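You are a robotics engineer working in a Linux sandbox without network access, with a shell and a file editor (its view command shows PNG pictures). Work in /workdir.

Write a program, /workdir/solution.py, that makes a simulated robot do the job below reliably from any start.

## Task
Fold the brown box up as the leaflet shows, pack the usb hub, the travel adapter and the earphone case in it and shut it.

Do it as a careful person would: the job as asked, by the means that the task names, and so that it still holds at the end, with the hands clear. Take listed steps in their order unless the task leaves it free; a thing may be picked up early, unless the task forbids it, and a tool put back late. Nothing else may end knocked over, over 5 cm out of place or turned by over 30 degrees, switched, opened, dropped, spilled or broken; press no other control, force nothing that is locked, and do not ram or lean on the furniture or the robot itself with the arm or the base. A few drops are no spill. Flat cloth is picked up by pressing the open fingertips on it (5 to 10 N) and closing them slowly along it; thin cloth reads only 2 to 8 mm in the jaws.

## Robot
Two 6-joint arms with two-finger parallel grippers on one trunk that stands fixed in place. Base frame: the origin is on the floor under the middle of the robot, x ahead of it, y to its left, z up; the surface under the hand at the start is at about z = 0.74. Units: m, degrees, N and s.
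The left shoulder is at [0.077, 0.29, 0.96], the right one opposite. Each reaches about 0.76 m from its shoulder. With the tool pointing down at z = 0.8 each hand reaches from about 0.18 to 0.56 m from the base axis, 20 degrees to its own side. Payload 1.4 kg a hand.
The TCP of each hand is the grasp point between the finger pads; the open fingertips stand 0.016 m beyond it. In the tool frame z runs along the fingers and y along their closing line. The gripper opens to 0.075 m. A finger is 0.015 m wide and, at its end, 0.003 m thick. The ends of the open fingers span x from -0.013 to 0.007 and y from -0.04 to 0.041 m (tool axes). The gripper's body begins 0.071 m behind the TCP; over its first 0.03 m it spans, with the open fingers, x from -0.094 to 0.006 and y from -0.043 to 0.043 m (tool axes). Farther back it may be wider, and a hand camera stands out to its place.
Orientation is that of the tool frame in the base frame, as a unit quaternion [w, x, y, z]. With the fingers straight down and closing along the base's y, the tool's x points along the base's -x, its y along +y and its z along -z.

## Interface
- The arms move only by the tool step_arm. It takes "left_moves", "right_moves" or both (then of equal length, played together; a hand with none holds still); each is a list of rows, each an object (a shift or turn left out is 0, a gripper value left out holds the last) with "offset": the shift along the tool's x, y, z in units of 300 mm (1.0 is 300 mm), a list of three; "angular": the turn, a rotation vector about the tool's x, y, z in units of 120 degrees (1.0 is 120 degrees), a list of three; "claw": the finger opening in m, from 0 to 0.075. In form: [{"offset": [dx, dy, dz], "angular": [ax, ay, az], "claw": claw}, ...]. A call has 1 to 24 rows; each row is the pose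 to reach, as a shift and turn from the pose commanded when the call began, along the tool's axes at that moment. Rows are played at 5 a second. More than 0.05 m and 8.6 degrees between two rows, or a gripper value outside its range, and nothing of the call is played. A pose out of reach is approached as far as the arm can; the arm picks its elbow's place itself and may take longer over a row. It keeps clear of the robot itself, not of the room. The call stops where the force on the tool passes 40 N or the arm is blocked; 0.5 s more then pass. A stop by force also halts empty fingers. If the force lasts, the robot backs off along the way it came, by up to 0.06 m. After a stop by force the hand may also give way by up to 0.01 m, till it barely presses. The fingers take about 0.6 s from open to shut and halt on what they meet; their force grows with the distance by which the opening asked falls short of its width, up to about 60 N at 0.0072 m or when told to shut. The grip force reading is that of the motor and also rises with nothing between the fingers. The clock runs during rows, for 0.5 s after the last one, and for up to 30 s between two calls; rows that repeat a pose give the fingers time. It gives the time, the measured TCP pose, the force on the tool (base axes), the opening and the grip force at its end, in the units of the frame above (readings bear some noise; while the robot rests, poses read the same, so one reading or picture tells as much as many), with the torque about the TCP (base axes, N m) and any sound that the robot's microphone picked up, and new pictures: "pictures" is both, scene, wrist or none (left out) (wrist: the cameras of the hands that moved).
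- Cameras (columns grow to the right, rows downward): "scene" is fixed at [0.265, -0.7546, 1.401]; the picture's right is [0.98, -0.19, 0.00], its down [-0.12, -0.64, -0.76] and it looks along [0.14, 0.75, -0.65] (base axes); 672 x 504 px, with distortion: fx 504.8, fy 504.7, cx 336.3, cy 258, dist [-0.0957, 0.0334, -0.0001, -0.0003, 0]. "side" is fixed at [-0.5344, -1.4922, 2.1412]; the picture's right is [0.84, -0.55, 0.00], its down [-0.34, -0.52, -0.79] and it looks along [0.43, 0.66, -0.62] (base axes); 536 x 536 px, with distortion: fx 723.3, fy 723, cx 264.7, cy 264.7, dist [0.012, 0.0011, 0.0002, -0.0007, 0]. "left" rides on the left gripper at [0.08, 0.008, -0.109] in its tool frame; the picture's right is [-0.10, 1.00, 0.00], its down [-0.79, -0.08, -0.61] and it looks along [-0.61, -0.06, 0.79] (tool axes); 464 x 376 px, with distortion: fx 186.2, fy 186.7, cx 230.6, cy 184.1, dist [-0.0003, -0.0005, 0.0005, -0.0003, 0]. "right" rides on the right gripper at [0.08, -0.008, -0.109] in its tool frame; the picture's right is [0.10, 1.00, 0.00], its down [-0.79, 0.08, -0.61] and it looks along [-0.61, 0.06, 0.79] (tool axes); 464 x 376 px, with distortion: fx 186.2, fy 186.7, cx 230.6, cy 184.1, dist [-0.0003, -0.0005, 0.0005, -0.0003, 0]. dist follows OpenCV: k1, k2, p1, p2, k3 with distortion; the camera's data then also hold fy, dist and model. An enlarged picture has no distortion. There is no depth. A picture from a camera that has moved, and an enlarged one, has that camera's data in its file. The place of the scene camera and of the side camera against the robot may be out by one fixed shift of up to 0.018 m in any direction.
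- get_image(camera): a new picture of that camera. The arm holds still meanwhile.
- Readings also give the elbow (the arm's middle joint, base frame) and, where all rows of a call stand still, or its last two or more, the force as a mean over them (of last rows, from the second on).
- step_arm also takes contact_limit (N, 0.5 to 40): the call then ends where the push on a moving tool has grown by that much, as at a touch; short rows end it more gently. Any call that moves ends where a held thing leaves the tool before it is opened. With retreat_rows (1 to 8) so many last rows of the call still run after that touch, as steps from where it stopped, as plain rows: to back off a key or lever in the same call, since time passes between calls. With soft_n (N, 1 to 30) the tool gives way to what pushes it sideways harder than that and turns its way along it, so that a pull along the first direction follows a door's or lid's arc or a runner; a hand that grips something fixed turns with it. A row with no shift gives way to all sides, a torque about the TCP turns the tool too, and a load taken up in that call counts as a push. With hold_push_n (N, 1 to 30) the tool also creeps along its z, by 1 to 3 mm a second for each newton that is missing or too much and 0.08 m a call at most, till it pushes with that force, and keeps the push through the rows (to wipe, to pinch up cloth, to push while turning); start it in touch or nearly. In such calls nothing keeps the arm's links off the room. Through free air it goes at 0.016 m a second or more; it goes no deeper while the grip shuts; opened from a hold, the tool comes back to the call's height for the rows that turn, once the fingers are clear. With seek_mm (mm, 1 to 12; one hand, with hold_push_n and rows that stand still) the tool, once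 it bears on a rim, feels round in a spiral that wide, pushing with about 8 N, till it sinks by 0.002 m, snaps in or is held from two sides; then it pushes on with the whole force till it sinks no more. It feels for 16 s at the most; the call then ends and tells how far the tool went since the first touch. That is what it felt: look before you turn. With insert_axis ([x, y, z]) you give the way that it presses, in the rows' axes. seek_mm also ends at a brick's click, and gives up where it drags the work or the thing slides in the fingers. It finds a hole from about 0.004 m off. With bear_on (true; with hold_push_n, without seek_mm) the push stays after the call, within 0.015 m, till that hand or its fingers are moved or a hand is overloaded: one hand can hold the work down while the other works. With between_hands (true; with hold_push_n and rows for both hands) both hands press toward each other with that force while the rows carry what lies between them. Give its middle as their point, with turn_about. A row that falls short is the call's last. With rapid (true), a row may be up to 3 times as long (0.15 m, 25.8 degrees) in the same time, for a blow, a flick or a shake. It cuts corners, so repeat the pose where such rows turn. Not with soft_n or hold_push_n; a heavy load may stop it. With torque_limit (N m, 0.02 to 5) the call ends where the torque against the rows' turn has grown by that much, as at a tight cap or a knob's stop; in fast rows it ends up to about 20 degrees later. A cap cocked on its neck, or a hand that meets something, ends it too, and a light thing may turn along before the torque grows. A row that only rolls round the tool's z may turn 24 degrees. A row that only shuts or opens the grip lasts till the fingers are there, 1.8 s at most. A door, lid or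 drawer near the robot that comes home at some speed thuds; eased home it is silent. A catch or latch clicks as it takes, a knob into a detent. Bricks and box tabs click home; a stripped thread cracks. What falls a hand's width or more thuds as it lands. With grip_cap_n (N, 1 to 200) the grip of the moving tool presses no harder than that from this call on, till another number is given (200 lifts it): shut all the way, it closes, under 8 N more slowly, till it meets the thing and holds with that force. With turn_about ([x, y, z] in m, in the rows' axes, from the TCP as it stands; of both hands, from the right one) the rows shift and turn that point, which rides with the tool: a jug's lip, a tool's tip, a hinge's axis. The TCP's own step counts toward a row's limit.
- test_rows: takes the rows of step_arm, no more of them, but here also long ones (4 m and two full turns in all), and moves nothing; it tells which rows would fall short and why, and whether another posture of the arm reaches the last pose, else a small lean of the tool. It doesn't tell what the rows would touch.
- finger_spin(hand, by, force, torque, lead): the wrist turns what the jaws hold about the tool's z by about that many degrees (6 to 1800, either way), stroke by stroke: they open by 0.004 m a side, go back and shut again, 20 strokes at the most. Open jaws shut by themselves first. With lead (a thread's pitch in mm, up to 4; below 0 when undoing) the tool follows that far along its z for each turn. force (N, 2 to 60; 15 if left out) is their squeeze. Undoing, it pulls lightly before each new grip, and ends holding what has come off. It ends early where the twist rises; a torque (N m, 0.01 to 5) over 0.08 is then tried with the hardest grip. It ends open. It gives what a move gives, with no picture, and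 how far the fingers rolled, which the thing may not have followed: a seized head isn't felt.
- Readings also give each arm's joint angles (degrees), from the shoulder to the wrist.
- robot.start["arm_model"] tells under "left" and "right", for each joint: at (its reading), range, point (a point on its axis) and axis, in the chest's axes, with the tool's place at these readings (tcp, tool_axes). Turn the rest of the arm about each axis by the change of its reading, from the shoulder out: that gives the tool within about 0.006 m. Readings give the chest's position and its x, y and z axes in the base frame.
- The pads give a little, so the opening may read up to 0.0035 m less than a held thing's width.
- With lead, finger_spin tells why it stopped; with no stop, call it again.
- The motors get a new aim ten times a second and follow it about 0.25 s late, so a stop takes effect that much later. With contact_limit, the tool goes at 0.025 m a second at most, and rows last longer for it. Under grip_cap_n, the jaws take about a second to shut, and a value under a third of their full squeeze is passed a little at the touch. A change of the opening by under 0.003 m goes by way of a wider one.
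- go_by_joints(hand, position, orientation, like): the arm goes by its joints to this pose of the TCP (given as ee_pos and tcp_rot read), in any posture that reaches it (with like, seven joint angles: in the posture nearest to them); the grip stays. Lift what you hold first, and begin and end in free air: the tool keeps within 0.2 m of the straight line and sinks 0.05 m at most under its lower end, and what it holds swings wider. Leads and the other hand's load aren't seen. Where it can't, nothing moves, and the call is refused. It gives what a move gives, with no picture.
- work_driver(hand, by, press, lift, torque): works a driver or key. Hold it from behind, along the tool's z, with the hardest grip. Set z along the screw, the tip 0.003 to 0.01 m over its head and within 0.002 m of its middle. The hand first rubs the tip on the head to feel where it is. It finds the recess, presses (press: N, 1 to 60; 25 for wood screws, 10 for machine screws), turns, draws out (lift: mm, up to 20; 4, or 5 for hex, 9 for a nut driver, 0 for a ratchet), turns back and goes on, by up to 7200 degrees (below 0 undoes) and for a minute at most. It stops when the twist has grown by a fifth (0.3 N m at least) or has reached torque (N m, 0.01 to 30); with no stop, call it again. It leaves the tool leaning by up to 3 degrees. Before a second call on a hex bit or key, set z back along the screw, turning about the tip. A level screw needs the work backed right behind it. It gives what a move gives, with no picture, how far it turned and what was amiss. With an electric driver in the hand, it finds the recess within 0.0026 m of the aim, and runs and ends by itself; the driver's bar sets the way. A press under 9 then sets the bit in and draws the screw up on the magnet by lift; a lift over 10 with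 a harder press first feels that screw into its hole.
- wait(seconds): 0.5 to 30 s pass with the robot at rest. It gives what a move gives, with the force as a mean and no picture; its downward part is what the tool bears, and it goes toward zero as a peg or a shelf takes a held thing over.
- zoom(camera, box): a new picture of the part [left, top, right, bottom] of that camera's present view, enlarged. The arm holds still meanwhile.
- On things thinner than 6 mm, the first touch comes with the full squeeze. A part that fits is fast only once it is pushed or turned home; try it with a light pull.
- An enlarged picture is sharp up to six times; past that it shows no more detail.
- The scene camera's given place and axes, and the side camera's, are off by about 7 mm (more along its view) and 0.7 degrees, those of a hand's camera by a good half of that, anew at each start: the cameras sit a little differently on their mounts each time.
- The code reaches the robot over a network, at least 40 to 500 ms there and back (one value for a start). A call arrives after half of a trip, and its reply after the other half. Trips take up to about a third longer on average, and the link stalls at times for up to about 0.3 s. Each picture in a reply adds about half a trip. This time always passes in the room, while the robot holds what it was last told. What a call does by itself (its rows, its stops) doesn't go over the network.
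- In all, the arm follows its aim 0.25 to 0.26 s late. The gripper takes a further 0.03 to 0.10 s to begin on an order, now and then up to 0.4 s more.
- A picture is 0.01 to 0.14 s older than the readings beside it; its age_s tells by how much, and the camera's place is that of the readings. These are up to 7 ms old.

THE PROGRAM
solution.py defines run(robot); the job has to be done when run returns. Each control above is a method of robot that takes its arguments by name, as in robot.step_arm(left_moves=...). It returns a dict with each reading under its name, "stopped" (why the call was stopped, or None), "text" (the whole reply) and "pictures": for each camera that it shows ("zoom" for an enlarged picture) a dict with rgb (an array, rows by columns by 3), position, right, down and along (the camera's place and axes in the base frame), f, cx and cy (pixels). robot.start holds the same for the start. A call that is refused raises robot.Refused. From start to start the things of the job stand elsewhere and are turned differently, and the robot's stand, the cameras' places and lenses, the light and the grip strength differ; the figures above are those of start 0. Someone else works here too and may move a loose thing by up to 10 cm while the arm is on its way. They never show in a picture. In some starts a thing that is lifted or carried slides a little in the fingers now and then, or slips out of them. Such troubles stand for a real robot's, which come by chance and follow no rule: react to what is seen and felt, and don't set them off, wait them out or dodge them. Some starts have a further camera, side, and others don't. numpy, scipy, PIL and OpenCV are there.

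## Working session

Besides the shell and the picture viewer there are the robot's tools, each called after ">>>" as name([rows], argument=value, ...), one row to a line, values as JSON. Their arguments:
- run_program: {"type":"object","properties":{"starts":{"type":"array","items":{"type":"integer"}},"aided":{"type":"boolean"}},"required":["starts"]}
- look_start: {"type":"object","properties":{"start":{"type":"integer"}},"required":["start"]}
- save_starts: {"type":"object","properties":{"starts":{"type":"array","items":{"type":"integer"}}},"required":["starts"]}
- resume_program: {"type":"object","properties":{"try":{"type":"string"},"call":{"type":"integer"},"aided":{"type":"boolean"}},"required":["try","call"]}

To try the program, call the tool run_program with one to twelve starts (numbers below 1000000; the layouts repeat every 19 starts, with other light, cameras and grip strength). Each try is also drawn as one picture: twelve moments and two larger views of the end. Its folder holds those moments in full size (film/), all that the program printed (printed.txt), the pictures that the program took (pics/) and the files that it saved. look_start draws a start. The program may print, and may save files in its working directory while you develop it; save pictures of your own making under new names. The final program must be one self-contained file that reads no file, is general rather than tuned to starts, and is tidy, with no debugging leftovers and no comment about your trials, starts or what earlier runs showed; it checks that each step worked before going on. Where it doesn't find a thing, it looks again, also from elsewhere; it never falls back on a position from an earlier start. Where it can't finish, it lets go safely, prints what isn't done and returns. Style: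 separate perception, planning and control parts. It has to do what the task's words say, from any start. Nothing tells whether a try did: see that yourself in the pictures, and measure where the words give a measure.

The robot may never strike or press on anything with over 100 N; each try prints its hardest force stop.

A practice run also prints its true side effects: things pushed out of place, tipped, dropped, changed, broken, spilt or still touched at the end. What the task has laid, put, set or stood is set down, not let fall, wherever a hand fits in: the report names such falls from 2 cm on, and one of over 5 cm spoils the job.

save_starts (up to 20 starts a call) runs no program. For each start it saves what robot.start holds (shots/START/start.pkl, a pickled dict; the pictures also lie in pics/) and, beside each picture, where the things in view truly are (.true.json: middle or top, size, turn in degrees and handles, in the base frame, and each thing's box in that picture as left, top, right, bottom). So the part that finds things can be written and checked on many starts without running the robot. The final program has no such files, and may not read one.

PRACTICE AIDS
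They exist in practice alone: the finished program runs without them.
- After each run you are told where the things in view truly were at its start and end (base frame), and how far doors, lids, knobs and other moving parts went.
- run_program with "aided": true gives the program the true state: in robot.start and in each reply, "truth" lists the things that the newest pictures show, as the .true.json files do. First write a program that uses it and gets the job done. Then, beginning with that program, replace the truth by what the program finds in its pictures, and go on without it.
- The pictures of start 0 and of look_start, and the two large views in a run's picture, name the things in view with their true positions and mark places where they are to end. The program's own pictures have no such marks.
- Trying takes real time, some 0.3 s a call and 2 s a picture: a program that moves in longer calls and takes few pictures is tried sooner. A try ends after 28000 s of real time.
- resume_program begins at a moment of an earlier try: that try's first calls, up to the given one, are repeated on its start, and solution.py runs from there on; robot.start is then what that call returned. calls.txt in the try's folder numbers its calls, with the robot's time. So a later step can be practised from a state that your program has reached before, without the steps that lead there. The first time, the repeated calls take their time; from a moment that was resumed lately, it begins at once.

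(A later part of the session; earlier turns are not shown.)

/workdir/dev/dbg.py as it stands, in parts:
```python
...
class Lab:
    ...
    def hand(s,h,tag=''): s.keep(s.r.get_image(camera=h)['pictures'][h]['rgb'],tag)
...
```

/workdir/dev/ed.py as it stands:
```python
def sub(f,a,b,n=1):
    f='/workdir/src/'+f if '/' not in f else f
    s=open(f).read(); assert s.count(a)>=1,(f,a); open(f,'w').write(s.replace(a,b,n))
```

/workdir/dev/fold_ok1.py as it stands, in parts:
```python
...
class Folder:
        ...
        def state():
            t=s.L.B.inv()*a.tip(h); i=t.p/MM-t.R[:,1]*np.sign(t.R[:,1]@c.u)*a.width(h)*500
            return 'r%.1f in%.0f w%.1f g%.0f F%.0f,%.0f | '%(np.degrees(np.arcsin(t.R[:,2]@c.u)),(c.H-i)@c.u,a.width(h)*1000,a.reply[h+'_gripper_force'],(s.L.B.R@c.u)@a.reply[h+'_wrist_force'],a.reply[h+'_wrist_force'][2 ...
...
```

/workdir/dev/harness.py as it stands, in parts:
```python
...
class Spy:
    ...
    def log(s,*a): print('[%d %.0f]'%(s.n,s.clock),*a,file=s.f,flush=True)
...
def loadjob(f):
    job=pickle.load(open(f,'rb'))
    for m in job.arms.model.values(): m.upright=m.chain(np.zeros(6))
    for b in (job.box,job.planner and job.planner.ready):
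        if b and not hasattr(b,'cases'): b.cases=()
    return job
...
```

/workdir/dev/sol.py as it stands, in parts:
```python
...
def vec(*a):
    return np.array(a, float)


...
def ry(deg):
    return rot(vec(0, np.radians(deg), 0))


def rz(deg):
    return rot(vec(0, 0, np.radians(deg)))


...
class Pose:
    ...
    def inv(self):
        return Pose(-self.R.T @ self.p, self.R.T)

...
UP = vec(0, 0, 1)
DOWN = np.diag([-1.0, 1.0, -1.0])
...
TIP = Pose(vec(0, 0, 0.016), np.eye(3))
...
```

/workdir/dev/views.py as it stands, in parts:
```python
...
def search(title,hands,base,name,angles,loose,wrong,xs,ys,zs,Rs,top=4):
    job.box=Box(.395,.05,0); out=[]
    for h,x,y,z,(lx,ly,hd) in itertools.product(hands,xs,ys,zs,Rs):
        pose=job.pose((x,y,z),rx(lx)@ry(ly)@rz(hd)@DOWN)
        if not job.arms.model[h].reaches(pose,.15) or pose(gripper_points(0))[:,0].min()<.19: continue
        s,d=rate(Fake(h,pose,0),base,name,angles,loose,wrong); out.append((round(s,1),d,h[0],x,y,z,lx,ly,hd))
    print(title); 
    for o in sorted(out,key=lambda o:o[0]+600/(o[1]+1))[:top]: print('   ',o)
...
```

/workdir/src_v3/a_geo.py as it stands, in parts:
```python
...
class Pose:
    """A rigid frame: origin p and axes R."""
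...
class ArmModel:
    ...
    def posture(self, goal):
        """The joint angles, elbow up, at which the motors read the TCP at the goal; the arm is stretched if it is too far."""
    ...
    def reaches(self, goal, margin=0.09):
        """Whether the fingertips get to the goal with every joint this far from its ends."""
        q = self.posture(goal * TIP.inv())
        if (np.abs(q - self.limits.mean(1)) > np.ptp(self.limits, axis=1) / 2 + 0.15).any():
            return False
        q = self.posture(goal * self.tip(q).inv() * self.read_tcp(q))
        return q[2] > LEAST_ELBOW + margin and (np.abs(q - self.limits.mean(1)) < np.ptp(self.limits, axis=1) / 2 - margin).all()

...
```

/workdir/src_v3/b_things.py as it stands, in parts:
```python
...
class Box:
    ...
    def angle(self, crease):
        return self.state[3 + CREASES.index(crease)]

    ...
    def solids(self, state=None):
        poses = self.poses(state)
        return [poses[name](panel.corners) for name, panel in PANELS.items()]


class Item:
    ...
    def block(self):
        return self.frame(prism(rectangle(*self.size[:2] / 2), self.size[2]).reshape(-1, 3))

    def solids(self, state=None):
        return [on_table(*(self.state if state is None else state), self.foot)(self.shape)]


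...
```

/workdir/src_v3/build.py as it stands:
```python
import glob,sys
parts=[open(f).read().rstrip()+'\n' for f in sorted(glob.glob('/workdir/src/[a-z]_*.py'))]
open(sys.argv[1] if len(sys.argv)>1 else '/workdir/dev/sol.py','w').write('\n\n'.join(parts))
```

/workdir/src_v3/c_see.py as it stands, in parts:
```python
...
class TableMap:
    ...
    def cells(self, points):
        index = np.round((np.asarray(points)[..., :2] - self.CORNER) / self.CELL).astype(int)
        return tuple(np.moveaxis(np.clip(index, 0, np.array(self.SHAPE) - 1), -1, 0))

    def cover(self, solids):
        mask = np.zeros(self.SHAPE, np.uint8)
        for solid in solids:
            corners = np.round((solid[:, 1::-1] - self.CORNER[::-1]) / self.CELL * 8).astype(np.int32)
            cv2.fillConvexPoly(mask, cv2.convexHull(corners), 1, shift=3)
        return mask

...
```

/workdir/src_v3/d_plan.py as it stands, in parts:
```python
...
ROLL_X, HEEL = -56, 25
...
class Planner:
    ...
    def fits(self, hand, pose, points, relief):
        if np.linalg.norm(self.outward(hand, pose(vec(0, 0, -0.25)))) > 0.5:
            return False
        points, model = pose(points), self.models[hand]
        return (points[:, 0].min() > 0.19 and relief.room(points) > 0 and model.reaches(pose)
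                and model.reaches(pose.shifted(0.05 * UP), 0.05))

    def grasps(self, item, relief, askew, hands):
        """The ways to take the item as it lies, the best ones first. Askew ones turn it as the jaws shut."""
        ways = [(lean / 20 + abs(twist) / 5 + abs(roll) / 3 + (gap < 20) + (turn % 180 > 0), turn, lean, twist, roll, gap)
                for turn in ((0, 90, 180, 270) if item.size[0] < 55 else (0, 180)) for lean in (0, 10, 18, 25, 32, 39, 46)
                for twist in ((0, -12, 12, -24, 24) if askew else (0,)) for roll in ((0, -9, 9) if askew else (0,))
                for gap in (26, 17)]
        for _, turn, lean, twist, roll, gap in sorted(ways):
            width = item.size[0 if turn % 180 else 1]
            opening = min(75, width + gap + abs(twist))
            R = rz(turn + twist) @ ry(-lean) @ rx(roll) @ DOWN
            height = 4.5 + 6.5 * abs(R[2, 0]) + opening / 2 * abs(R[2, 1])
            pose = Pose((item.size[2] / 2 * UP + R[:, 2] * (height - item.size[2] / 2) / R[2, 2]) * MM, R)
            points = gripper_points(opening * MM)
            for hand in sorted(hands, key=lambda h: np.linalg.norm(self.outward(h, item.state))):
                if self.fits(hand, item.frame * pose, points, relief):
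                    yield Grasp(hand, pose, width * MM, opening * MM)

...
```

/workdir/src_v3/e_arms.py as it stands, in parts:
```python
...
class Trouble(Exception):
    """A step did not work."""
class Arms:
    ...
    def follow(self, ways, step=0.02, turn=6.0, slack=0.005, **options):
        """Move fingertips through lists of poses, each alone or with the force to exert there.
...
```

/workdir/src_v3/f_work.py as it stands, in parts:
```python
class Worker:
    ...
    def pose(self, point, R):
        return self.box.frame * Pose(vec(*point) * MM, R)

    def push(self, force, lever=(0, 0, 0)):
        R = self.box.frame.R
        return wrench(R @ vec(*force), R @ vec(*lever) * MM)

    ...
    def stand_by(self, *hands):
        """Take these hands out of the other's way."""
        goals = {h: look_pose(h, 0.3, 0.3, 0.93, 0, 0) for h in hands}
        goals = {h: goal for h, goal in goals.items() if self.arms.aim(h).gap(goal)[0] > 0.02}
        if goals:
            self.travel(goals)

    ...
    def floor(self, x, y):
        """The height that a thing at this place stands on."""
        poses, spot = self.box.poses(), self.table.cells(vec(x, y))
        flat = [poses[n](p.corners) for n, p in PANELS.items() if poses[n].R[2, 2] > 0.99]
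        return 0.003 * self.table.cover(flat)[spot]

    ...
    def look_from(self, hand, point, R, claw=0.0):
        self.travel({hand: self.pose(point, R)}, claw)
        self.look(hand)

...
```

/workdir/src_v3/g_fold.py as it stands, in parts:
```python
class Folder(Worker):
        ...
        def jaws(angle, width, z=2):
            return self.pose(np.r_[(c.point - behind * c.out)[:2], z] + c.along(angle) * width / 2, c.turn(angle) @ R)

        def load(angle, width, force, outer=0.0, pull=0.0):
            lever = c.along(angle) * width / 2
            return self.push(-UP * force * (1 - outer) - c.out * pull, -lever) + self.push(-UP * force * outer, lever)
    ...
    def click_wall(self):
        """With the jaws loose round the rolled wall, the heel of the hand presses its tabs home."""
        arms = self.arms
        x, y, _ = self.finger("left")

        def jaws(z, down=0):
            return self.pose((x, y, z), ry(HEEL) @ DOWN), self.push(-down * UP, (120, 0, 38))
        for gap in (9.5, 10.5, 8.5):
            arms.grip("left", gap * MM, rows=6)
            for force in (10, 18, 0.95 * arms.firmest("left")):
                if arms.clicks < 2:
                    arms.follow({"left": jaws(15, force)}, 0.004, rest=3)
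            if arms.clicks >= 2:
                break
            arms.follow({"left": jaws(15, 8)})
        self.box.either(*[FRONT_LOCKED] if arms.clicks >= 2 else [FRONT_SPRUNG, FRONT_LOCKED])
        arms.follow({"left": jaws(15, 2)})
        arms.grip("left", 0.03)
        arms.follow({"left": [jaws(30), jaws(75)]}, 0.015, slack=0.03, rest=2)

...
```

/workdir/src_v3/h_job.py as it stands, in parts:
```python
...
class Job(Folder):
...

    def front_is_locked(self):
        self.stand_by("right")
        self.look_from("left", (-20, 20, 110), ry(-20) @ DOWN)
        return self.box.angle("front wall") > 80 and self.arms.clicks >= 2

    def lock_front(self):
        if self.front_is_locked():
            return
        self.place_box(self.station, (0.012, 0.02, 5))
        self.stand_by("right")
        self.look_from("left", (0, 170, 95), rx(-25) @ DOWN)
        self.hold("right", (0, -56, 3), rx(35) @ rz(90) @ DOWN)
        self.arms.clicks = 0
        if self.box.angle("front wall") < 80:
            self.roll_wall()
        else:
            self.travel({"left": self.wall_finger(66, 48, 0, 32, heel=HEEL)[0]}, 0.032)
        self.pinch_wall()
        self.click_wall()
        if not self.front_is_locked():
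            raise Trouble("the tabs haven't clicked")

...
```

```bash
cd /workdir; sed -n '488,500p' runs/101_start21/calls.txt | cut -c1-260; cat runs/101_start21/printed.txt | tail -20; grep -n "left the tool" -A2 runs/101_start27/log.txt | sed -n '1,30p' | cut -c1-220; grep -rh "click" runs/0[6-9]*/log.txt | sed 's/\[[0-9 ]*\]//' | cut -c1-120| sort | uniq -c | sort -rn | head
```

```text
488 1119.4 s step_arm
489 1119.7 s get_image
490 1121.8 s step_arm
491 1124.0 s step_arm
492 1124.3 s get_image
493 1126.1 s step_arm
494 1127.0 s go_by_joints
495 1128.0 s go_by_joints
496 1129.8 s step_arm
497 1130.1 s get_image
498 1132.4 s step_arm
499 1132.6 s get_image
500 1135.4 s step_arm
FAILED lock the front wall Trouble("the tabs haven't clicked")
88:[432 1041]   MSG stopped in row 8 (left hand): the held thing left the tool; the commanded pose is now the measured one
89-[436 1045]   T  l [-48.2  84.4  24.5] e[-0.4  0.9  9.5] F[  0   0 -10] w9 r [  0.5 -56.3   3.6] e[ 0.5 -0.3  1.6] F[  0   0 -18] w0 box 389 51 -2 z0 fw=90 top=62 in=118
90-[438 1048]   T  l [-48.2  85.   22.2] e[-0.5  1.5  7.2] F[  0   0 -18] w10 r [  1.  -56.    3.7] e[1.  0.  1.7] F[  0   0 -18] w0 box 389 51 -2 z0 fw=90 top=80 in=100
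     16   LET GO  line 1892, in lock_front <-  line 1808, in attempt <- Traceback (most recent call last): sol.Trouble: the tabs
     13    MSG heard: click, click
      6   LET GO  line 1855, in lock_front <-  line 1775, in attempt <- Traceback (most recent call last): sol.Trouble: the tabs
      5 sol.Trouble: the tabs haven't clicked
      5     raise Trouble("the tabs haven't clicked")
      2   LET GO  line 1807, in lock_front <-  line 1742, in attempt <- Traceback (most recent call last): sol.Trouble: the tabs
      2   LET GO  line 1220, in follow <-  line 1657, in click_wall <-  line 1805, in lock_front <-  line 1742, in attempt sol.T
      1   LET GO  line 1775, in lock_front <-  line 1707, in attempt <- Traceback (most recent call last): sol.Trouble: the tabs
      1   LET GO  line 1191, in follow <-  line 1611, in click_wall <-  line 1769, in lock_front <-  line 1707, in attempt sol.T
      1   File "/workdir/dev/sol.py", line 1611, in click_wall
```

```bash
cd /workdir; grep -l "heard" runs/*/log.txt | tr '\n' ' '; echo; grep -rh "heard" runs/*/log.txt | sed 's/\[[0-9 ]*\]//' | sort | uniq -c; sed -n '/STEP 15/,$p' runs/101_start33/log.txt | cut -c1-200 | head -60
```

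```text
runs/089_start0/log.txt runs/092_start0/log.txt runs/092_start10/log.txt runs/092_start3/log.txt runs/096_start11/log.txt runs/096_start12/log.txt runs/096_start17/log.txt runs/096_start18/log.txt runs/096_start2/log.txt runs/096_start8/log.txt runs/098_start13/log.txt runs/098_start3/log.txt runs/098_start4/log.txt runs/098_start9/log.txt runs/100_start0/log.txt runs/101_start19/log.txt runs/101_start20/log.txt runs/101_start25/log.txt runs/101_start26/log.txt runs/101_start30/log.txt runs/101_start33/log.txt runs/101_start34/log.txt runs/101_start35/log.txt runs/101_start36/log.txt runs/101_start37/log.txt 
     24    MSG heard: click, click
      1    MSG heard: thud
[777 1677] STEP 15 pack the items real 1806 cpu 27
[777 1677]  move usb [507.5 300.  179. ] (519 304 180 z9) l head -1 lean 0 open 58 to [371.8  -5.3 176.3]
[791 1704]   now usb [371.   -1.6 176.3] (380 -2 176 z12)
[791 1704]  move tra [383. 300. 180.] (390 304 0 z14) l head -0 lean 0 open 66 to [408.8  55.4  86.3]
[803 1728]   now tra [405.8  59.9  84.3] (415 60 -94 z17)
[803 1728]  move ear [277.8 325.  284. ] (287 327 -76 z12) l head -76 lean 0 open 70 to [345.7  56.5  -3.7]
[806 1733]  FIND earphone case
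[810 1740]   now ear [212.6 320.9 104.5] (222 324 -75 z12)
[810 1740]  move tra [405.8  59.9  84.3] (415 60 -94 z17) l head -96 lean 0 open 57 to [408.8  55.4  86.3]
[824 1764]   now tra [405.8  53.9  82.3] (415 53 -95 z17)
[824 1764]  move tra [405.8  53.9  82.3] (415 53 -95 z17) l head -98 lean 0 open 57 to [408.8  55.4  86.3]
[837 1784]   now tra [404.3  55.4  83.3] (414 56 -94 z17)
[837 1784]  move tra [404.3  55.4  83.3] (414 56 -94 z17) l head -97 lean 0 open 66 to [408.8  55.4  86.3]
[850 1804]   now tra [405.8  56.9  82.3] (415 57 -95 z17)
[850 1804]  move tra [405.8  56.9  82.3] (415 57 -95 z17) l head -98 lean 0 open 57 to [408.8  55.4  86.3]
[863 1823]   now tra [408.   57.7  79.3] (417 58 -95 z17)
[863 1823]  move tra [408.   57.7  79.3] (417 58 -95 z17) l head -101 lean 0 open 57 to [408.8  55.4  86.3]
[876 1843]   now tra [406.5  57.7  83.3] (416 58 -96 z17)
[876 1843]  move tra [406.5  57.7  83.3] (416 58 -96 z17) l head -97 lean 0 open 57 to [408.8  55.4  86.3]
[889 1862]   now tra [406.5  61.4  79.3] (415 60 -96 z17)
[889 1862]  move tra [406.5  61.4  79.3] (415 60 -96 z17) l head -101 lean 0 open 57 to [408.8  55.4  86.3]
[902 1882]   now tra [405.   60.7  78.3] (414 62 -95 z17)
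[902 1882]  LET GO  line 1925, in pack <-  line 1797, in attempt <- Traceback (most recent call last): sol.Trouble: the items don't stay in the box
[906 1890]  move tra [405.   60.7  78.3] (414 62 -95 z17) l head -102 lean 0 open 57 to [408.8  55.4  86.3]
[918 1912]   now tra [405.8  56.9  83.3] (415 55 -95 z17)
[918 1912]  move tra [405.8  56.9  83.3] (415 55 -95 z17) l head -97 lean 0 open 57 to [408.8  55.4  86.3]
[931 1932]   now tra [412.5  59.9  84.3] (418 56 -94 z17)
[931 1932]  LET GO  line 1923, in pack <-  line 1797, in attempt <- Traceback (most recent call last): sol.Trouble: there is no way to take the earphone case
[935 1940]  LET GO  line 1923, in pack <-  line 1797, in attempt <- Traceback (most recent call last): sol.Trouble: there is no way to take the earphone case
[937 1942] FAILED Traceback (most recent call last):
  File "/workdir/dev/harness.py", line 75, in drive
    job.attempt(step); job.next+=1
    ~~~~~~~~~~~^^^^^^
  File "/workdir/dev/sol.py", line 1797, in attempt
    return action()
  File "/workdir/dev/sol.py", line 1923, in pack
    raise Trouble("there is no way to take the " + todo[0].name)
sol.Trouble: there is no way to take the earphone case
```

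```bash
cd /workdir; for f in runs/09[2-9]*/log.txt runs/100*/log.txt; do grep -B1 "tabs" $f | grep "look l" | sed "s|^|$(dirname $f | cut -c6-) |" | sed 's/N[a-z]*=[0-9()-]* //g; s/F[a-z]*=[0-9()-]* //g' | cut -c1-150; done
```

```text
096_start11 [499 1138]  look l 387 -15 -0.9 (380 -14 -1) fw=89(90) top=19(59) in=55(120) lid=0(-2) a135/0.67
096_start16 [476 994]  look l 388 19 0.7 (398 23 1) fw=49(52) top=54(36) in=59(76) a196/0.98
096_start16 [529 1093]  look l 384 8 1.2 (394 13 2) top=46(37) in=69(76) bw=-2(0) lid=2 a184/0.96
096_start17 [483 996]  look l 376 41 1.9 (366 49 3) fw=50(52) top=48(35) in=66(77) a199/0.99
096_start2 [456 948]  look l 368 22 2.0 (372 26 3) fw=52(52) top=34(35) in=78(76) a178/0.99
096_start2 [519 1063]  look l 376 20 2.0 (381 23 3) fw=55(52) top=24(37) in=90(76) a175/0.99
098_start10 [483 1049]  look l 390 51 1.4 (387 57 2) fw=54(52) top=32(36) in=80(75) a192/0.96
098_start10 [587 1212]  look l 390 45 1.3 (388 53 2) fw=53(52) top=32(37) in=81(75) a190/0.95
098_start10 [691 1374]  look l 390 42 1.2 (388 48 2) fw=54(52) top=32(37) in=80(75) a190/0.95
098_start12 [567 1174]  look l 396 48 0.6 (400 50 1) fw=54(52) top=32(40) in=81(74) a185/0.95
098_start12 [675 1328]  look l 396 45 2.0 (399 47 2) fw=54(52) top=31(39) in=84(75) a179/0.99
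098_start12 [780 1479]  look l 395 41 3.1 (398 43 3) fw=54(52) in=84(75) lid=2 a174/0.99
098_start13 [547 1068]  look l 387 34 -0.2 (395 33 0) fw=55(53) top=33(43) in=83(73) a193/0.95
098_start3 [592 1177]  look l 388 60 -0.6 (390 55 -1) fw=55(52) top=32(41) in=81(72) a196/0.95
098_start4 [594 1437]  look l 390 52 1.5 (397 46 1) fw=54(52) top=31(41) in=83(72) a181/0.99
098_start4 [698 1627]  look l 387 49 2.0 (394 44 1) fw=53(52) top=31(41) a182/0.98
098_start4 [802 1816]  look l 386 47 3.1 (394 42 2) fw=54(52) top=32(42) in=83(72) a187/0.95
098_start5 [523 1031]  look l 411 53 -1.5 (415 55 -1) fw=55(52) top=32(41) in=82(72) a191/0.95
098_start5 [634 1183]  look l 399 46 -2.6 (404 48 -2) fw=55(52) top=32(39) a187/0.95
098_start5 [741 1325]  look l 403 44 -2.3 (408 46 -2) fw=56(52) top=32(42) in=84(72) a188/0.94
098_start6 [578 1278]  look l 385 51 0.1 (390 34 0) fw=40(12) top=30(46) in=45(34) a110/0.58
098_start9 [566 1106]  look l 385 51 1.5 (388 51 2) fw=54(52) top=31(40) in=81(72) a174/0.98
```

```bash
cd /workdir; cat dev/geo.py | head -60; cat dev/ed.py; cat > dev/t_reach.py <<'E'
import sys; sys.path.insert(0,'/workdir/dev')
from harness import *
job=loadjob('/workdir/runs/101_start33/end.pkl')
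m=job.arms.model['left']; print(np.degrees(m.limits)); print(m.points)
t=job.table
for y in (0.1,0.2,0.3,0.4):
    xs=np.arange(0.1,0.8,0.0025); f=t.free[t.cells(np.c_[xs,np.full(len(xs),y)])]
    print(y,xs[f].min(),xs[f].max())
for x,y in [(.213,.32),(.18,.32),(.18,.2),(.2,.1),(.2,.4),(.17,.4)]:
  for head in (-120,-90,-60,0,60,90,120):
    print(x,y,head,[int(m.reaches(Pose(vec(x,y,.75),ry(l)@rz(head)@DOWN))) for l in (-10,0,10,20,30)],np.degrees(m.posture(Pose(vec(x,y,.75),rz(head)@DOWN)*TIP.inv())))
E
timeout -s INT 100 python -u dev/t_reach.py
```

```text
from core import *
import pickle
SP=np.array([(0,0,0,-5,7,1,1),(0,-10,0,-28,13,1,1),(0,-35,6,-50,14,1,1),(0,-65,8,-60,12,1,1),(0,-92,8,-63,10,1,1),(0,-5,10,-62,17,1,1),(0,-10,30,-88,20,1,0),(0,0,0,-120,32,0,0),(0,0,0,-160,32,0,0),(0,55,0,-125,8,0,0),(0,90,0,-130,17,0,0),(0,-45,0,-100,20,0,0),
 (1,0,0,0,33,0,0),(1,0,0,36,33,0,0),(2,0,0,0,45,0,0),(2,35,0,0,35,0,0),(3,0,0,0,45,0,0),(3,-60,0,0,35,0,0),(3,-120,0,0,35,0,0)],float)
_m=SP[:,5]>0
REAL=(np.r_[SP[:,0],SP[_m,0]].astype(int),np.r_[SP[:,1:4],SP[_m,1:4]*[1,-1,1]],np.r_[SP[:,4],SP[_m,4]],np.r_[SP[:,6],-SP[_m,6]])
*FIT,BODY=pickle.load(open('/workdir/dev/spheres.pkl','rb'))
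def frames(m,q):
    tcp,p,a=m.chain(q); u=unit(p[3]-p[2])
    return [tcp*TIP,Pose(p[5],np.c_[a[4],cross(a[5],a[4]),a[5]]),Pose(p[4],np.c_[a[4],a[3],cross(a[4],a[3])]),Pose(p[3],np.c_[u,a[3],cross(u,a[3])])]
def balls(F,w,S):
    l,C,r,j=S; C=C+np.outer(j*w*500,vec(0,1,0))
    return np.array([F[k].p*1000+F[k].R@c for k,c in zip(l,C)]),r
def clearance(M,q,w):
    """real gap, fitted gap, body gap left, right (mm)"""
    F={h:frames(M[h],q[h]) for h in HANDS}; o=[]
    for S in (REAL,FIT):
        (a,r),(b,_)=[balls(F[h],w[h],S) for h in HANDS]
        o.append((np.linalg.norm(a[:,None]-b[None],axis=-1)-r[:,None]-r[None]).min())
    for c in (a,b):
        dx=c[:,0]-BODY[0]; dz=np.maximum(BODY[1]-c[:,2],c[:,2]-BODY[2])
        o.append((np.where((dx>0)&(dz>0),np.hypot(dx,dz),np.maximum(dx,dz))-r).min())
    return np.array(o)
_s=pickle.load(open('/workdir/shots/0/start.pkl','rb'))
M0={h:ArmModel(_s['arm_model'][h],vec(0,0,.96)) for h in HANDS}
def check(B,l,r,wl=0,wr=0):
    q={};s=''
    for h,p in zip(HANDS,(l,r)):
        q[h],e=M0[h].solve(B*Pose(vec(*p[:3])*MM,p[3]),HOME_JOINTS,margin=0.05)
        s+=f"{h[0]} {np.degrees(q[h]).astype(int)}{' MISS %.0f'%(e*1000) if e>1e-3 else ''} "
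    return s+str(clearance(M0,q,{'left':wl,'right':wr}).astype(int))
def worst(B,ls,rs,wl=0,wr=0):
    """least gaps over lists of poses; misses"""
    Q={};miss=0
    for h,ps in zip(HANDS,(ls,rs)):
        Q[h]=[]
        for p in ps:
            q,e=M0[h].solve(B*Pose(vec(*p[:3])*MM,p[3]),HOME_JOINTS,margin=0.05); Q[h].append(q); miss=max(miss,e)
    n=max(len(ls),len(rs))
    c=np.min([clearance(M0,{h:Q[h][min(i,len(Q[h])-1)] for h in HANDS},{'left':wl,'right':wr}) for i in range(n)],0)
    return f"{c.astype(int)}{' MISS %.0f'%(miss*1000) if miss>1e-3 else ''}"
def sub(f,a,b,n=1):
    f='/workdir/src/'+f if '/' not in f else f
    s=open(f).read(); assert s.count(a)>=1,(f,a); open(f,'w').write(s.replace(a,b,n))
[[-148.  173.]
 [ -88.  118.]
 [   2.  175.]
 [ -88.   88.]
 [   2.  178.]
 [-118.  118.]]
[[ 0.1  0.3  0.9]
 [ 0.1  0.3  1. ]
 [ 0.1  0.2  1.2]
 [ 0.3  0.   1.2]
 [ 0.3 -0.   1.1]
 [ 0.3  0.   1.1]]
0.1 0.14250000000000004 0.6125000000000004
0.2 0.14250000000000004 0.6050000000000004
0.3 0.14500000000000005 0.7775000000000006Traceback (most recent call last):
  File "/workdir/dev/t_reach.py", line 8, in <module>
    print(y,xs[f].min(),xs[f].max())
            ~~~~~~~~~^^
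    return umr_minimum(a, axis, None, out, keepdims, initial, where)
ValueError: zero-size array to reduction operation minimum which has no identity
```

```bash
cd /workdir; sed -i 's/for y in (0.1,0.2,0.3,0.4):/for y in (0.1,0.2,0.3):/' dev/t_reach.py; cat >> dev/t_reach.py <<'E'
import pickle
print(pickle.load(open('/workdir/dev/spheres.pkl','rb'))[-1])
import cv2
im=np.dstack([t.free*200]*3).astype(np.uint8); im[t.cover(job.box.solids())>0]=(60,120,180)
for i in job.items: im[t.cover([i.block])>0]=(0,255,0)
cv2.imwrite('/workdir/dev/map.png',cv2.resize(im[::-1,::-1],None,fx=2,fy=2))
E
timeout -s INT 100 python -u dev/t_reach.py | tail -45
```

```text
0.2 0.14250000000000004 0.6050000000000004
0.3 0.14500000000000005 0.7775000000000006
0.213 0.32 -120 [0, 0, 0, 0, 0] [   7.9   -3.4  166.7   16.8   90.  -112.1]
0.213 0.32 -90 [0, 1, 1, 1, 1] [  8.9   1.6 161.8  16.6  90.  -81.1]
0.213 0.32 -60 [1, 1, 1, 1, 1] [  5.9   5.7 157.1  17.1  90.  -54.1]
0.213 0.32 0 [1, 1, 1, 1, 1] [ -5.8   9.7 152.1  18.2  90.   -5.8]
0.213 0.32 60 [1, 1, 1, 1, 1] [-18.4   7.3 155.2  17.5  90.   41.6]
0.213 0.32 90 [1, 1, 1, 1, 1] [-22.7   3.8 159.4  16.8  90.   67.3]
0.213 0.32 120 [0, 1, 1, 1, 1] [-23.9  -0.9 164.3  16.6  90.   96.1]
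0.18 0.32 -120 [0, 0, 0, 0, 0] [  10.5  -12.7  173.4   19.4   90.  -109.5]
0.18 0.32 -90 [0, 1, 1, 1, 1] [ 11.3  -5.9 168.7  17.2  90.  -78.7]
0.18 0.32 -60 [0, 1, 1, 1, 1] [  7.3  -0.9 164.3  16.6  90.  -52.7]
0.18 0.32 0 [1, 1, 1, 1, 1] [ -6.9   3.7 159.5  16.8  90.   -6.9]
0.18 0.32 60 [1, 1, 1, 1, 1] [-22.3   1.3 162.1  16.6  90.   37.8]
0.18 0.32 90 [0, 1, 1, 1, 1] [-28.1  -2.5 165.9  16.7  90.   61.9]
0.18 0.32 120 [0, 1, 1, 1, 1] [-30.7  -8.3 170.5  17.8  90.   89.3]
0.18 0.2 -120 [1, 1, 1, 1, 1] [ 54.6   4.5 158.6  16.9  90.  -65.3]
0.18 0.2 -90 [1, 1, 1, 1, 1] [ 50.2   7.8 154.5  17.7  90.  -39.8]
0.18 0.2 -60 [1, 1, 1, 1, 1] [ 44.2   9.7 152.1  18.2  90.  -15.8]
0.18 0.2 0 [1, 1, 1, 1, 1] [ 31.4   8.7 153.4  17.9  90.   31.4]
0.18 0.2 60 [1, 1, 1, 1, 1] [ 23.5   1.6 161.8  16.6  90.   83.6]
0.18 0.2 90 [0, 1, 1, 1, 1] [ 25.   -3.4 166.6  16.8  90.  115. ]
0.18 0.2 120 [0, 0, 0, 0, 0] [ 32.3  -7.7 170.1  17.6  90.  152.3]
0.2 0.1 -120 [1, 1, 1, 1, 1] [ 63.6  20.7 135.9  23.5  90.  -56.4]
0.2 0.1 -90 [1, 1, 1, 1, 1] [ 60.2  23.1 131.9  25.   90.  -29.8]
0.2 0.1 -60 [1, 1, 1, 1, 1] [ 55.8  24.1 130.2  25.7  90.   -4.2]
0.2 0.1 0 [1, 1, 1, 1, 1] [ 47.4  21.6 134.3  24.1  90.   47.4]
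0.2 0.1 60 [1, 1, 1, 1, 1] [ 45.   14.9 144.8  20.3  90.  105. ]
0.2 0.1 90 [0, 0, 0, 0, 0] [ 48.1  11.7 149.4  18.9  90.  138.1]
0.2 0.1 120 [0, 0, 0, 0, 0] [ 53.9  10.1 151.5  18.4  90.  173.9]
0.2 0.4 -120 [0, 0, 0, 0, 0] [ -27.7   -3.2  166.5   16.7   90.  -147.7]
0.2 0.4 -90 [0, 0, 1, 1, 1] [ -21.8    0.8  162.7   16.6   90.  -111.8]
0.2 0.4 -60 [1, 1, 1, 1, 1] [-20.9   5.3 157.7  17.1  90.  -80.9]
0.2 0.4 0 [1, 1, 1, 1, 1] [-28.5  11.6 149.4  18.9  90.  -28.5]
0.2 0.4 60 [1, 1, 1, 1, 1] [-40.4  12.2 148.6  19.2  90.   19.6]
0.2 0.4 90 [1, 1, 1, 1, 1] [-45.8  10.2 151.4  18.4  90.   44.2]
0.2 0.4 120 [1, 1, 1, 1, 1] [-49.5   6.8 155.8  17.4  90.   70.5]
0.17 0.4 -120 [0, 0, 0, 0, 0] [ -35.1  -10.2  171.8   18.4   90.  -155.1]
0.17 0.4 -90 [0, 0, 0, 1, 1] [ -27.    -5.7  168.5   17.1   90.  -117. ]
0.17 0.4 -60 [0, 1, 1, 1, 1] [-25.1  -0.3 163.8  16.6  90.  -85.1]
0.17 0.4 0 [1, 1, 1, 1, 1] [-33.    7.2 155.4  17.5  90.  -33. ]
0.17 0.4 60 [1, 1, 1, 1, 1] [-46.3   8.5 153.7  17.8  90.   13.7]
0.17 0.4 90 [1, 1, 1, 1, 1] [-52.6   6.7 155.9  17.4  90.   37.4]
0.17 0.4 120 [1, 1, 1, 1, 1] [-57.5   3.4 159.8  16.8  90.   62.5]
[184.8 827.5 862.4]
```

View /workdir/runs/101_start33/film.png

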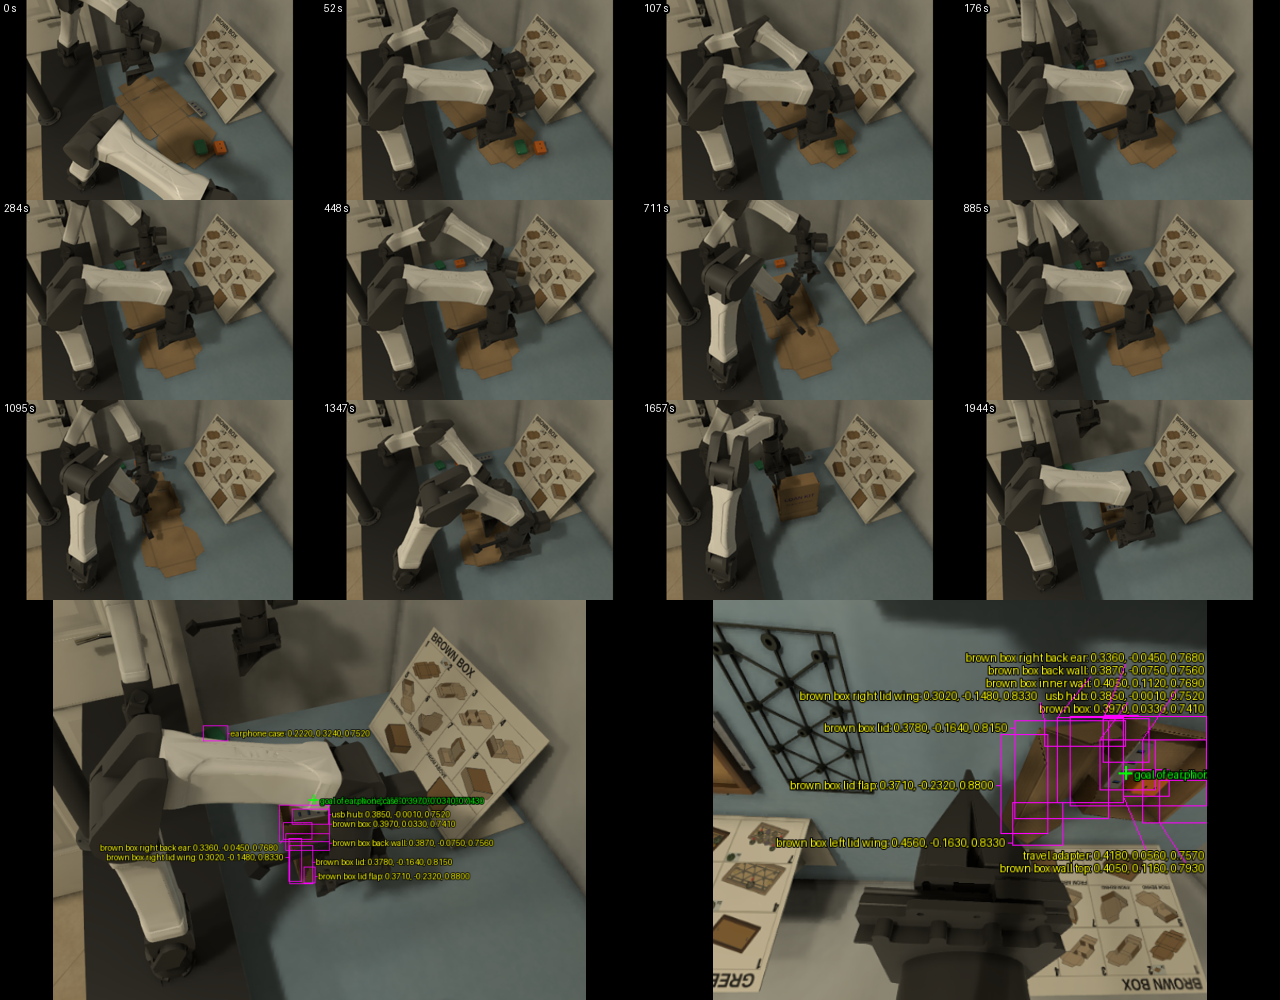

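```bash
cd /workdir; ls runs/101_start33/film | head -30; python - <<'E'
import cv2,numpy as np,json
a=cv2.imread('start0/pics/000_side.png'); b=cv2.imread('start0/pics/000_scene.png')
out=[]
for im,n in ((a,'side'),(b,'scene')):
    j=json.load(open('start0/pics/000_%s.json'%n)); 
    R=np.array([j['right'],j['down'],j['along']]); p=np.array(j['position'])
    K=np.array([[j['f'],0,j['cx']],[0,j.get('fy',j['f']),j['cy']],[0,0,1]])
    im=cv2.resize(im,None,fx=1.6,fy=1.6); im=cv2.convertScaleAbs(im,alpha=1.5)
    for z,c in ((.862,(0,0,255)),):
      for x in (.15,.185):
        P=np.array([(x,y,z) for y in np.arange(-.5,.51,.1)])
        uv=cv2.projectPoints((P-p)@R.T,np.zeros(3),np.zeros(3),K,np.array(j['dist']))[0][:,0]*1.6
        for q in uv: cv2.circle(im,tuple(map(int,q)),2,c if x>.16 else (0,255,0),-1)
    out.append(cv2.copyMakeBorder(im,0,860-im.shape[0],0,0,cv2.BORDER_CONSTANT))
cv2.imwrite('dev/slab.png',np.hstack(out))
E
```

```text
00_0s.png
01_52s.png
02_107s.png
03_176s.png
04_284s.png
05_448s.png
06_711s.png
07_885s.png
08_1095s.png
09_1347s.png
10_1657s.png
11_1944s.png
```

View /workdir/dev/slab.png

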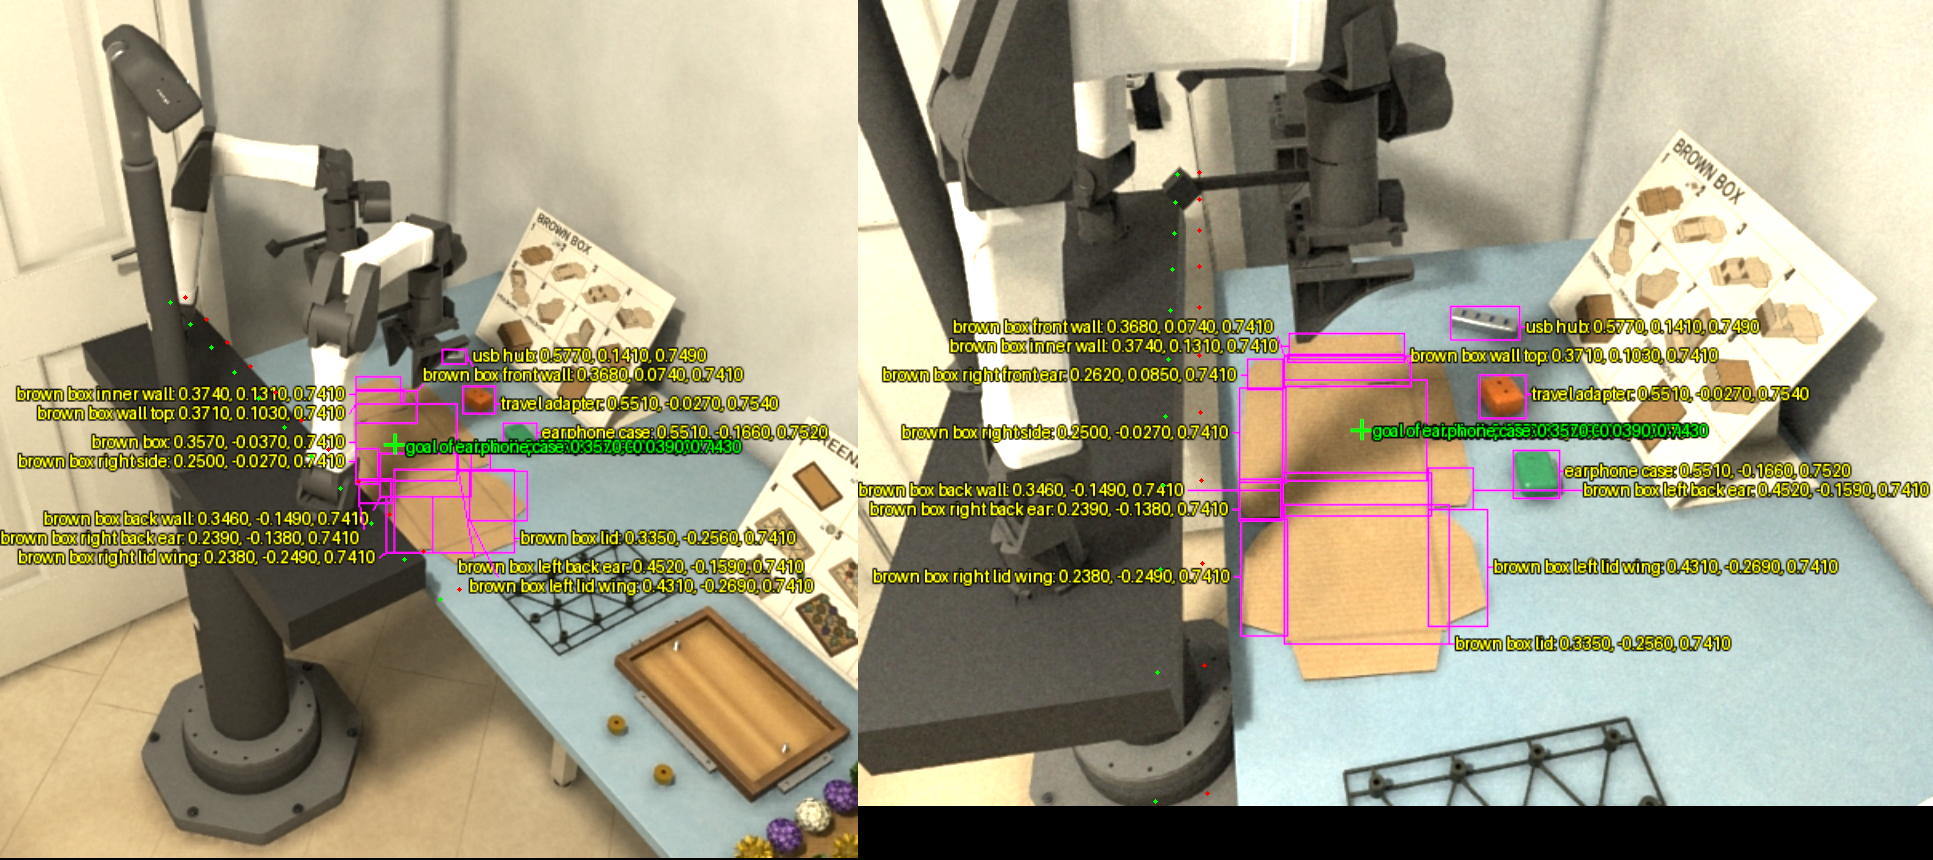

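```bash
cd /workdir; for f in runs/09[0-9]*/log.txt runs/10*/log.txt; do grep -B3 -A1 "FIND" $f | grep -E " move| now|LET GO" | sed "s|^|$(dirname $f | cut -c6-) |" | cut -c1-150; done | tail -70; grep -h " now " runs/101*/log.txt | awk '{print $4,$5,$6,$7}' | grep -v "^$" | tr -d '[]' | awk '$3>200' | sort | head -60 | column -c 200
```

```text
096_start11 [49 92]  move ear [557.8 -22.3  65. ] (573 -25 65 z12) r head 65 lean 32 open 70 to [460.   0.   0.]
096_start11 [64 122]  LET GO  line 1206, in send <-  line 1255, in grip <-  line 1432, in move_item <- Traceback (most recent call last): sol.Trouble:
096_start11 [74 140]   now ear [455.   -0.4   3.5] (470 -2 1 z15)
098_start4 [1125 2559]  move tra [366.3 320.    4. ] (379 317 0 z14) l head 4 lean 0 open 66 to [427.8  78.2 270. ]
098_start4 [1132 2577]   MSG stopped in row 16 (left hand): the held thing left the tool; the commanded pose is now the measured one
098_start4 [1134 2580]  LET GO  line 1234, in send <-  line 1242, in play <-  line 1267, in follow <-  line 88, in f sol.Trouble: stopped in row 16 (l
098_start4 [1143 2595]   now tra [390.8 223.8 140. ] (400 219 -37 z14)
098_start7 [37 65]  move tra [521.7 -94.4 126. ] (530 -91 -51 z14) l head -54 lean 39 open 66 to [380. 320. 180.]
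098_start7 [50 92]   now tra [376.3 317.7 180. ] (376 325 1 z14)
098_start7 [50 92]  move ear [ 523.4 -244.4  110.5] (533 -241 -70 z12) r head 110 lean 0 open 70 to [440. -40.  90.]
098_start7 [59 111]   now ear [ 620.1 -240.5  108. ] (632 -237 -68 z12)
101_start26 [629 1470]  move tra [350.  338.5 143. ] (350 348 -34 z14) l head -37 lean 0 open 66 to [425.2  81.3  85.6]
101_start26 [641 1497]   now tra [425.2  90.3  80.6] (431 91 -94 z17)
101_start26 [641 1497]  move ear [600.8 330.  179. ] (608 339 -1 z12) l head -1 lean 25 open 70 to [362.2  83.1 175.6]
101_start26 [649 1511]   now ear [523.6 342.5  -2.5] (525 350 -1 z12)
101_start33 [791 1704]  move tra [383. 300. 180.] (390 304 0 z14) l head -0 lean 0 open 66 to [408.8  55.4  86.3]
101_start33 [803 1728]   now tra [405.8  59.9  84.3] (415 60 -94 z17)
101_start33 [803 1728]  move ear [277.8 325.  284. ] (287 327 -76 z12) l head -76 lean 0 open 70 to [345.7  56.5  -3.7]
101_start33 [810 1740]   now ear [212.6 320.9 104.5] (222 324 -75 z12)
101_start35 [673 1517]  move usb [497.  298.5   0. ] (510 305 -179 z9) l head 0 lean 0 open 58 to [385.4 -16.9  -1.4]
101_start35 [681 1531]   now usb [514.  248.8   0. ] (520 254 -179 z9)
101_start37 [647 1443]  move tra [357.8 326.2 179. ] (366 335 -2 z14) l head -1 lean 0 open 66 to [420.4  81.1  85.6]
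101_start37 [654 1460]   MSG stopped in row 18 (left hand): the held thing left the tool; the commanded pose is now the measured one
101_start37 [656 1462]  LET GO  line 1235, in send <-  line 1243, in play <-  line 1268, in follow <-  line 88, in f sol.Trouble: stopped in row 18 (l
101_start37 [665 1477]   now tra [412.9 183.2 132. ] (418 191 -49 z14)bash: column: command not found
```

```bash
cd /workdir; nproc; python - <<'E'
import sys; sys.path.insert(0,'dev')
from ed import sub
sub('h_job.py','''    def front_is_locked(self):
        self.stand_by("right")
        self.look_from("left", (-20, 20, 110), ry(-20) @ DOWN)
        return self.box.angle("front wall") > 80 and self.arms.clicks >= 2

    def lock_front(self):
        if self.front_is_locked():
            return
        self.place_box''','''    def front_stands(self):
        self.stand_by("right")
        self.look_from("left", (-20, 20, 110), ry(-20) @ DOWN)
        return self.box.angle("front wall") > 80

    def lock_front(self):
        if self.front_stands() and self.arms.clicks >= 2:
            return
        self.place_box''')
sub('h_job.py','''        if not self.front_is_locked():
            raise Trouble("the tabs haven't clicked")''','''        if not self.front_stands():
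            raise Trouble("the tabs don't hold")''')
sub('g_fold.py','''        """With the jaws loose round the rolled wall, the heel of the hand presses its tabs home."""''','''        """With the jaws loose round the rolled wall, the heel of the hand presses its tabs home.

        If no click is heard, a light pull tries them: a wall that isn't fast then springs open."""''')
sub('g_fold.py','''        def jaws(z, down=0):
            return self.pose((x, y, z), ry(HEEL) @ DOWN), self.push(-down * UP, (120, 0, 38))''','''        def jaws(z, down=0, out=0):
            return self.pose((x, y + out, z), ry(HEEL) @ DOWN), self.push(-down * UP, (120, 0, 38))''')
sub('g_fold.py','''        arms.follow({"left": [jaws(30), jaws(75)]}, 0.015, slack=0.03, rest=2)''','''        if arms.clicks < 2:
            arms.follow({"left": [jaws(34), jaws(34, out=17), jaws(34)]}, 0.005)
        arms.follow({"left": [jaws(34), jaws(75)]}, 0.015, slack=0.03, rest=2)''')
sub('d_plan.py','''        return (points[:, 0].min() > 0.19 and relief''','''        off_robot = (points[:, 0] > np.where(points[:, 2] < 0.89, 0.188, 0.14)).all()
        return (off_robot and relief''')
sub('d_plan.py','''        ways = [(lean / 20 + abs(twist) / 5 + abs(roll) / 3 + (gap < 20) + (turn % 180 > 0), turn, lean, twist, roll, gap)
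                for turn in ((0, 90, 180, 270) if item.size[0] < 55 else (0, 180)) for lean in (0, 10, 18, 25, 32, 39, 46)
                for twist in ((0, -12, 12, -24, 24) if askew else (0,)) for roll in ((0, -9, 9) if askew else (0,))
                for gap in (26, 17)]''','''        turns = (0, 90, 180, 270) if item.size[0] < (65 if askew else 55) else (0, 180)
        ways = [(max(lean / 20, -lean / 5) + abs(twist) / 5 + abs(roll) / 3 + (gap < 20)
                 + (turn % 180 > 0) * (1 if item.size[0] < 55 else 6), turn, lean, twist, roll, gap)
                for turn in turns for lean in (0, 10, 18, 25, 32, 39, 46) + (-10, -19) * askew
                for twist in (0,) + (-12, 12, -24, 24) * askew for roll in (0,) + (-9, 9) * askew for gap in (26, 17)]''')
E
python src/build.py
cat > dev/t_moved.py <<'E'
import sys,glob,re; sys.path.insert(0,'/workdir/dev')
from harness import *
from multiprocessing import Pool
class Dry(Logged):
    def move_item(s,item,m):
        s.moves.append(item.name[:1]+m.grasp.hand[0]); item.state=m.goal; item.foot=s.floor(*m.goal[:2])
    def nudge(s,item,m):
        s.moves.append('N'+item.name[:1]); item.state=m.goal
def one(a):
    f,stage,seed=a; job=loadjob(f); job.__class__=Dry; job.moves=[]; rng=np.random.default_rng(seed); t=job.table
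    it=job.items[seed%3]; s0=it.state.copy()
    for _ in range(200):
        ang=rng.uniform(0,6.28); it.state=s0+np.r_[rng.uniform(.05,.1)*vec(np.cos(ang),np.sin(ang)),0]
        c=t.cover([it.block])
        if it.block[:,0].min()>.19 and not (c>t.free).any() and not (cv2.dilate(c,np.ones((5,5)))&t.cover([i.block for i in job.items if i is not it]+job.box.solids())).any(): break
    else: return None
    s1=it.state.copy(); t0=time.process_time()
    try: (job.pack if stage=='pack' else job.stow_items)(); r='ok'
    except Trouble as e: r='FAIL '+str(e)
    return f.split('/')[3],stage,seed,it.name[:3],s1*[1000,1000,1],r,''.join(m+' ' for m in job.moves),'%.0fs'%(time.process_time()-t0)
if __name__=='__main__':
    stage=sys.argv[1]; A=[]
    for d in sorted(glob.glob('/workdir/runs/101_start*')):
        m=re.search(r'\[(\d+) \d+\] STEP %d '%(15 if stage=='pack' else 1),open(d+'/log.txt').read())
        if m: A+=[(d+'/at_%s.pkl'%m[1],stage,k+100*len(A)) for k in range(int(sys.argv[2]))]
    n=bad=0
    for r in Pool(int(sys.argv[3]) if len(sys.argv)>3 else 4).imap_unordered(one,A):
        if r:
            n+=1; bad+=r[5]!='ok'
            if r[5]!='ok' or len(r[6])>(12 if stage=='pack' else 18) or 'N' in r[6]: print(*r,flush=True)
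    print(n,bad)
E
OMP_NUM_THREADS=1 timeout -s INT 560 python -u dev/t_moved.py pack 9 $(nproc)
```

```text
2
101_start19 pack 6 usb [447.3 349.7 180. ] FAIL there is no way to take the usb hub tl el  1s
101_start20 pack 905 ear [322.5 342.8  -2. ] FAIL there is no way to take the earphone case ul tl  1s
101_start26 pack 2708 ear [689.8 371.4 179. ] FAIL the items don't stay in the box ul tl tl tl tl tl tl tl tl tl  4s
101_start35 pack 6305 ear [220.8 290.4  80. ] FAIL the items don't stay in the box ul tl tl tl tl tl tl tl tl tl  4s
90 4
```

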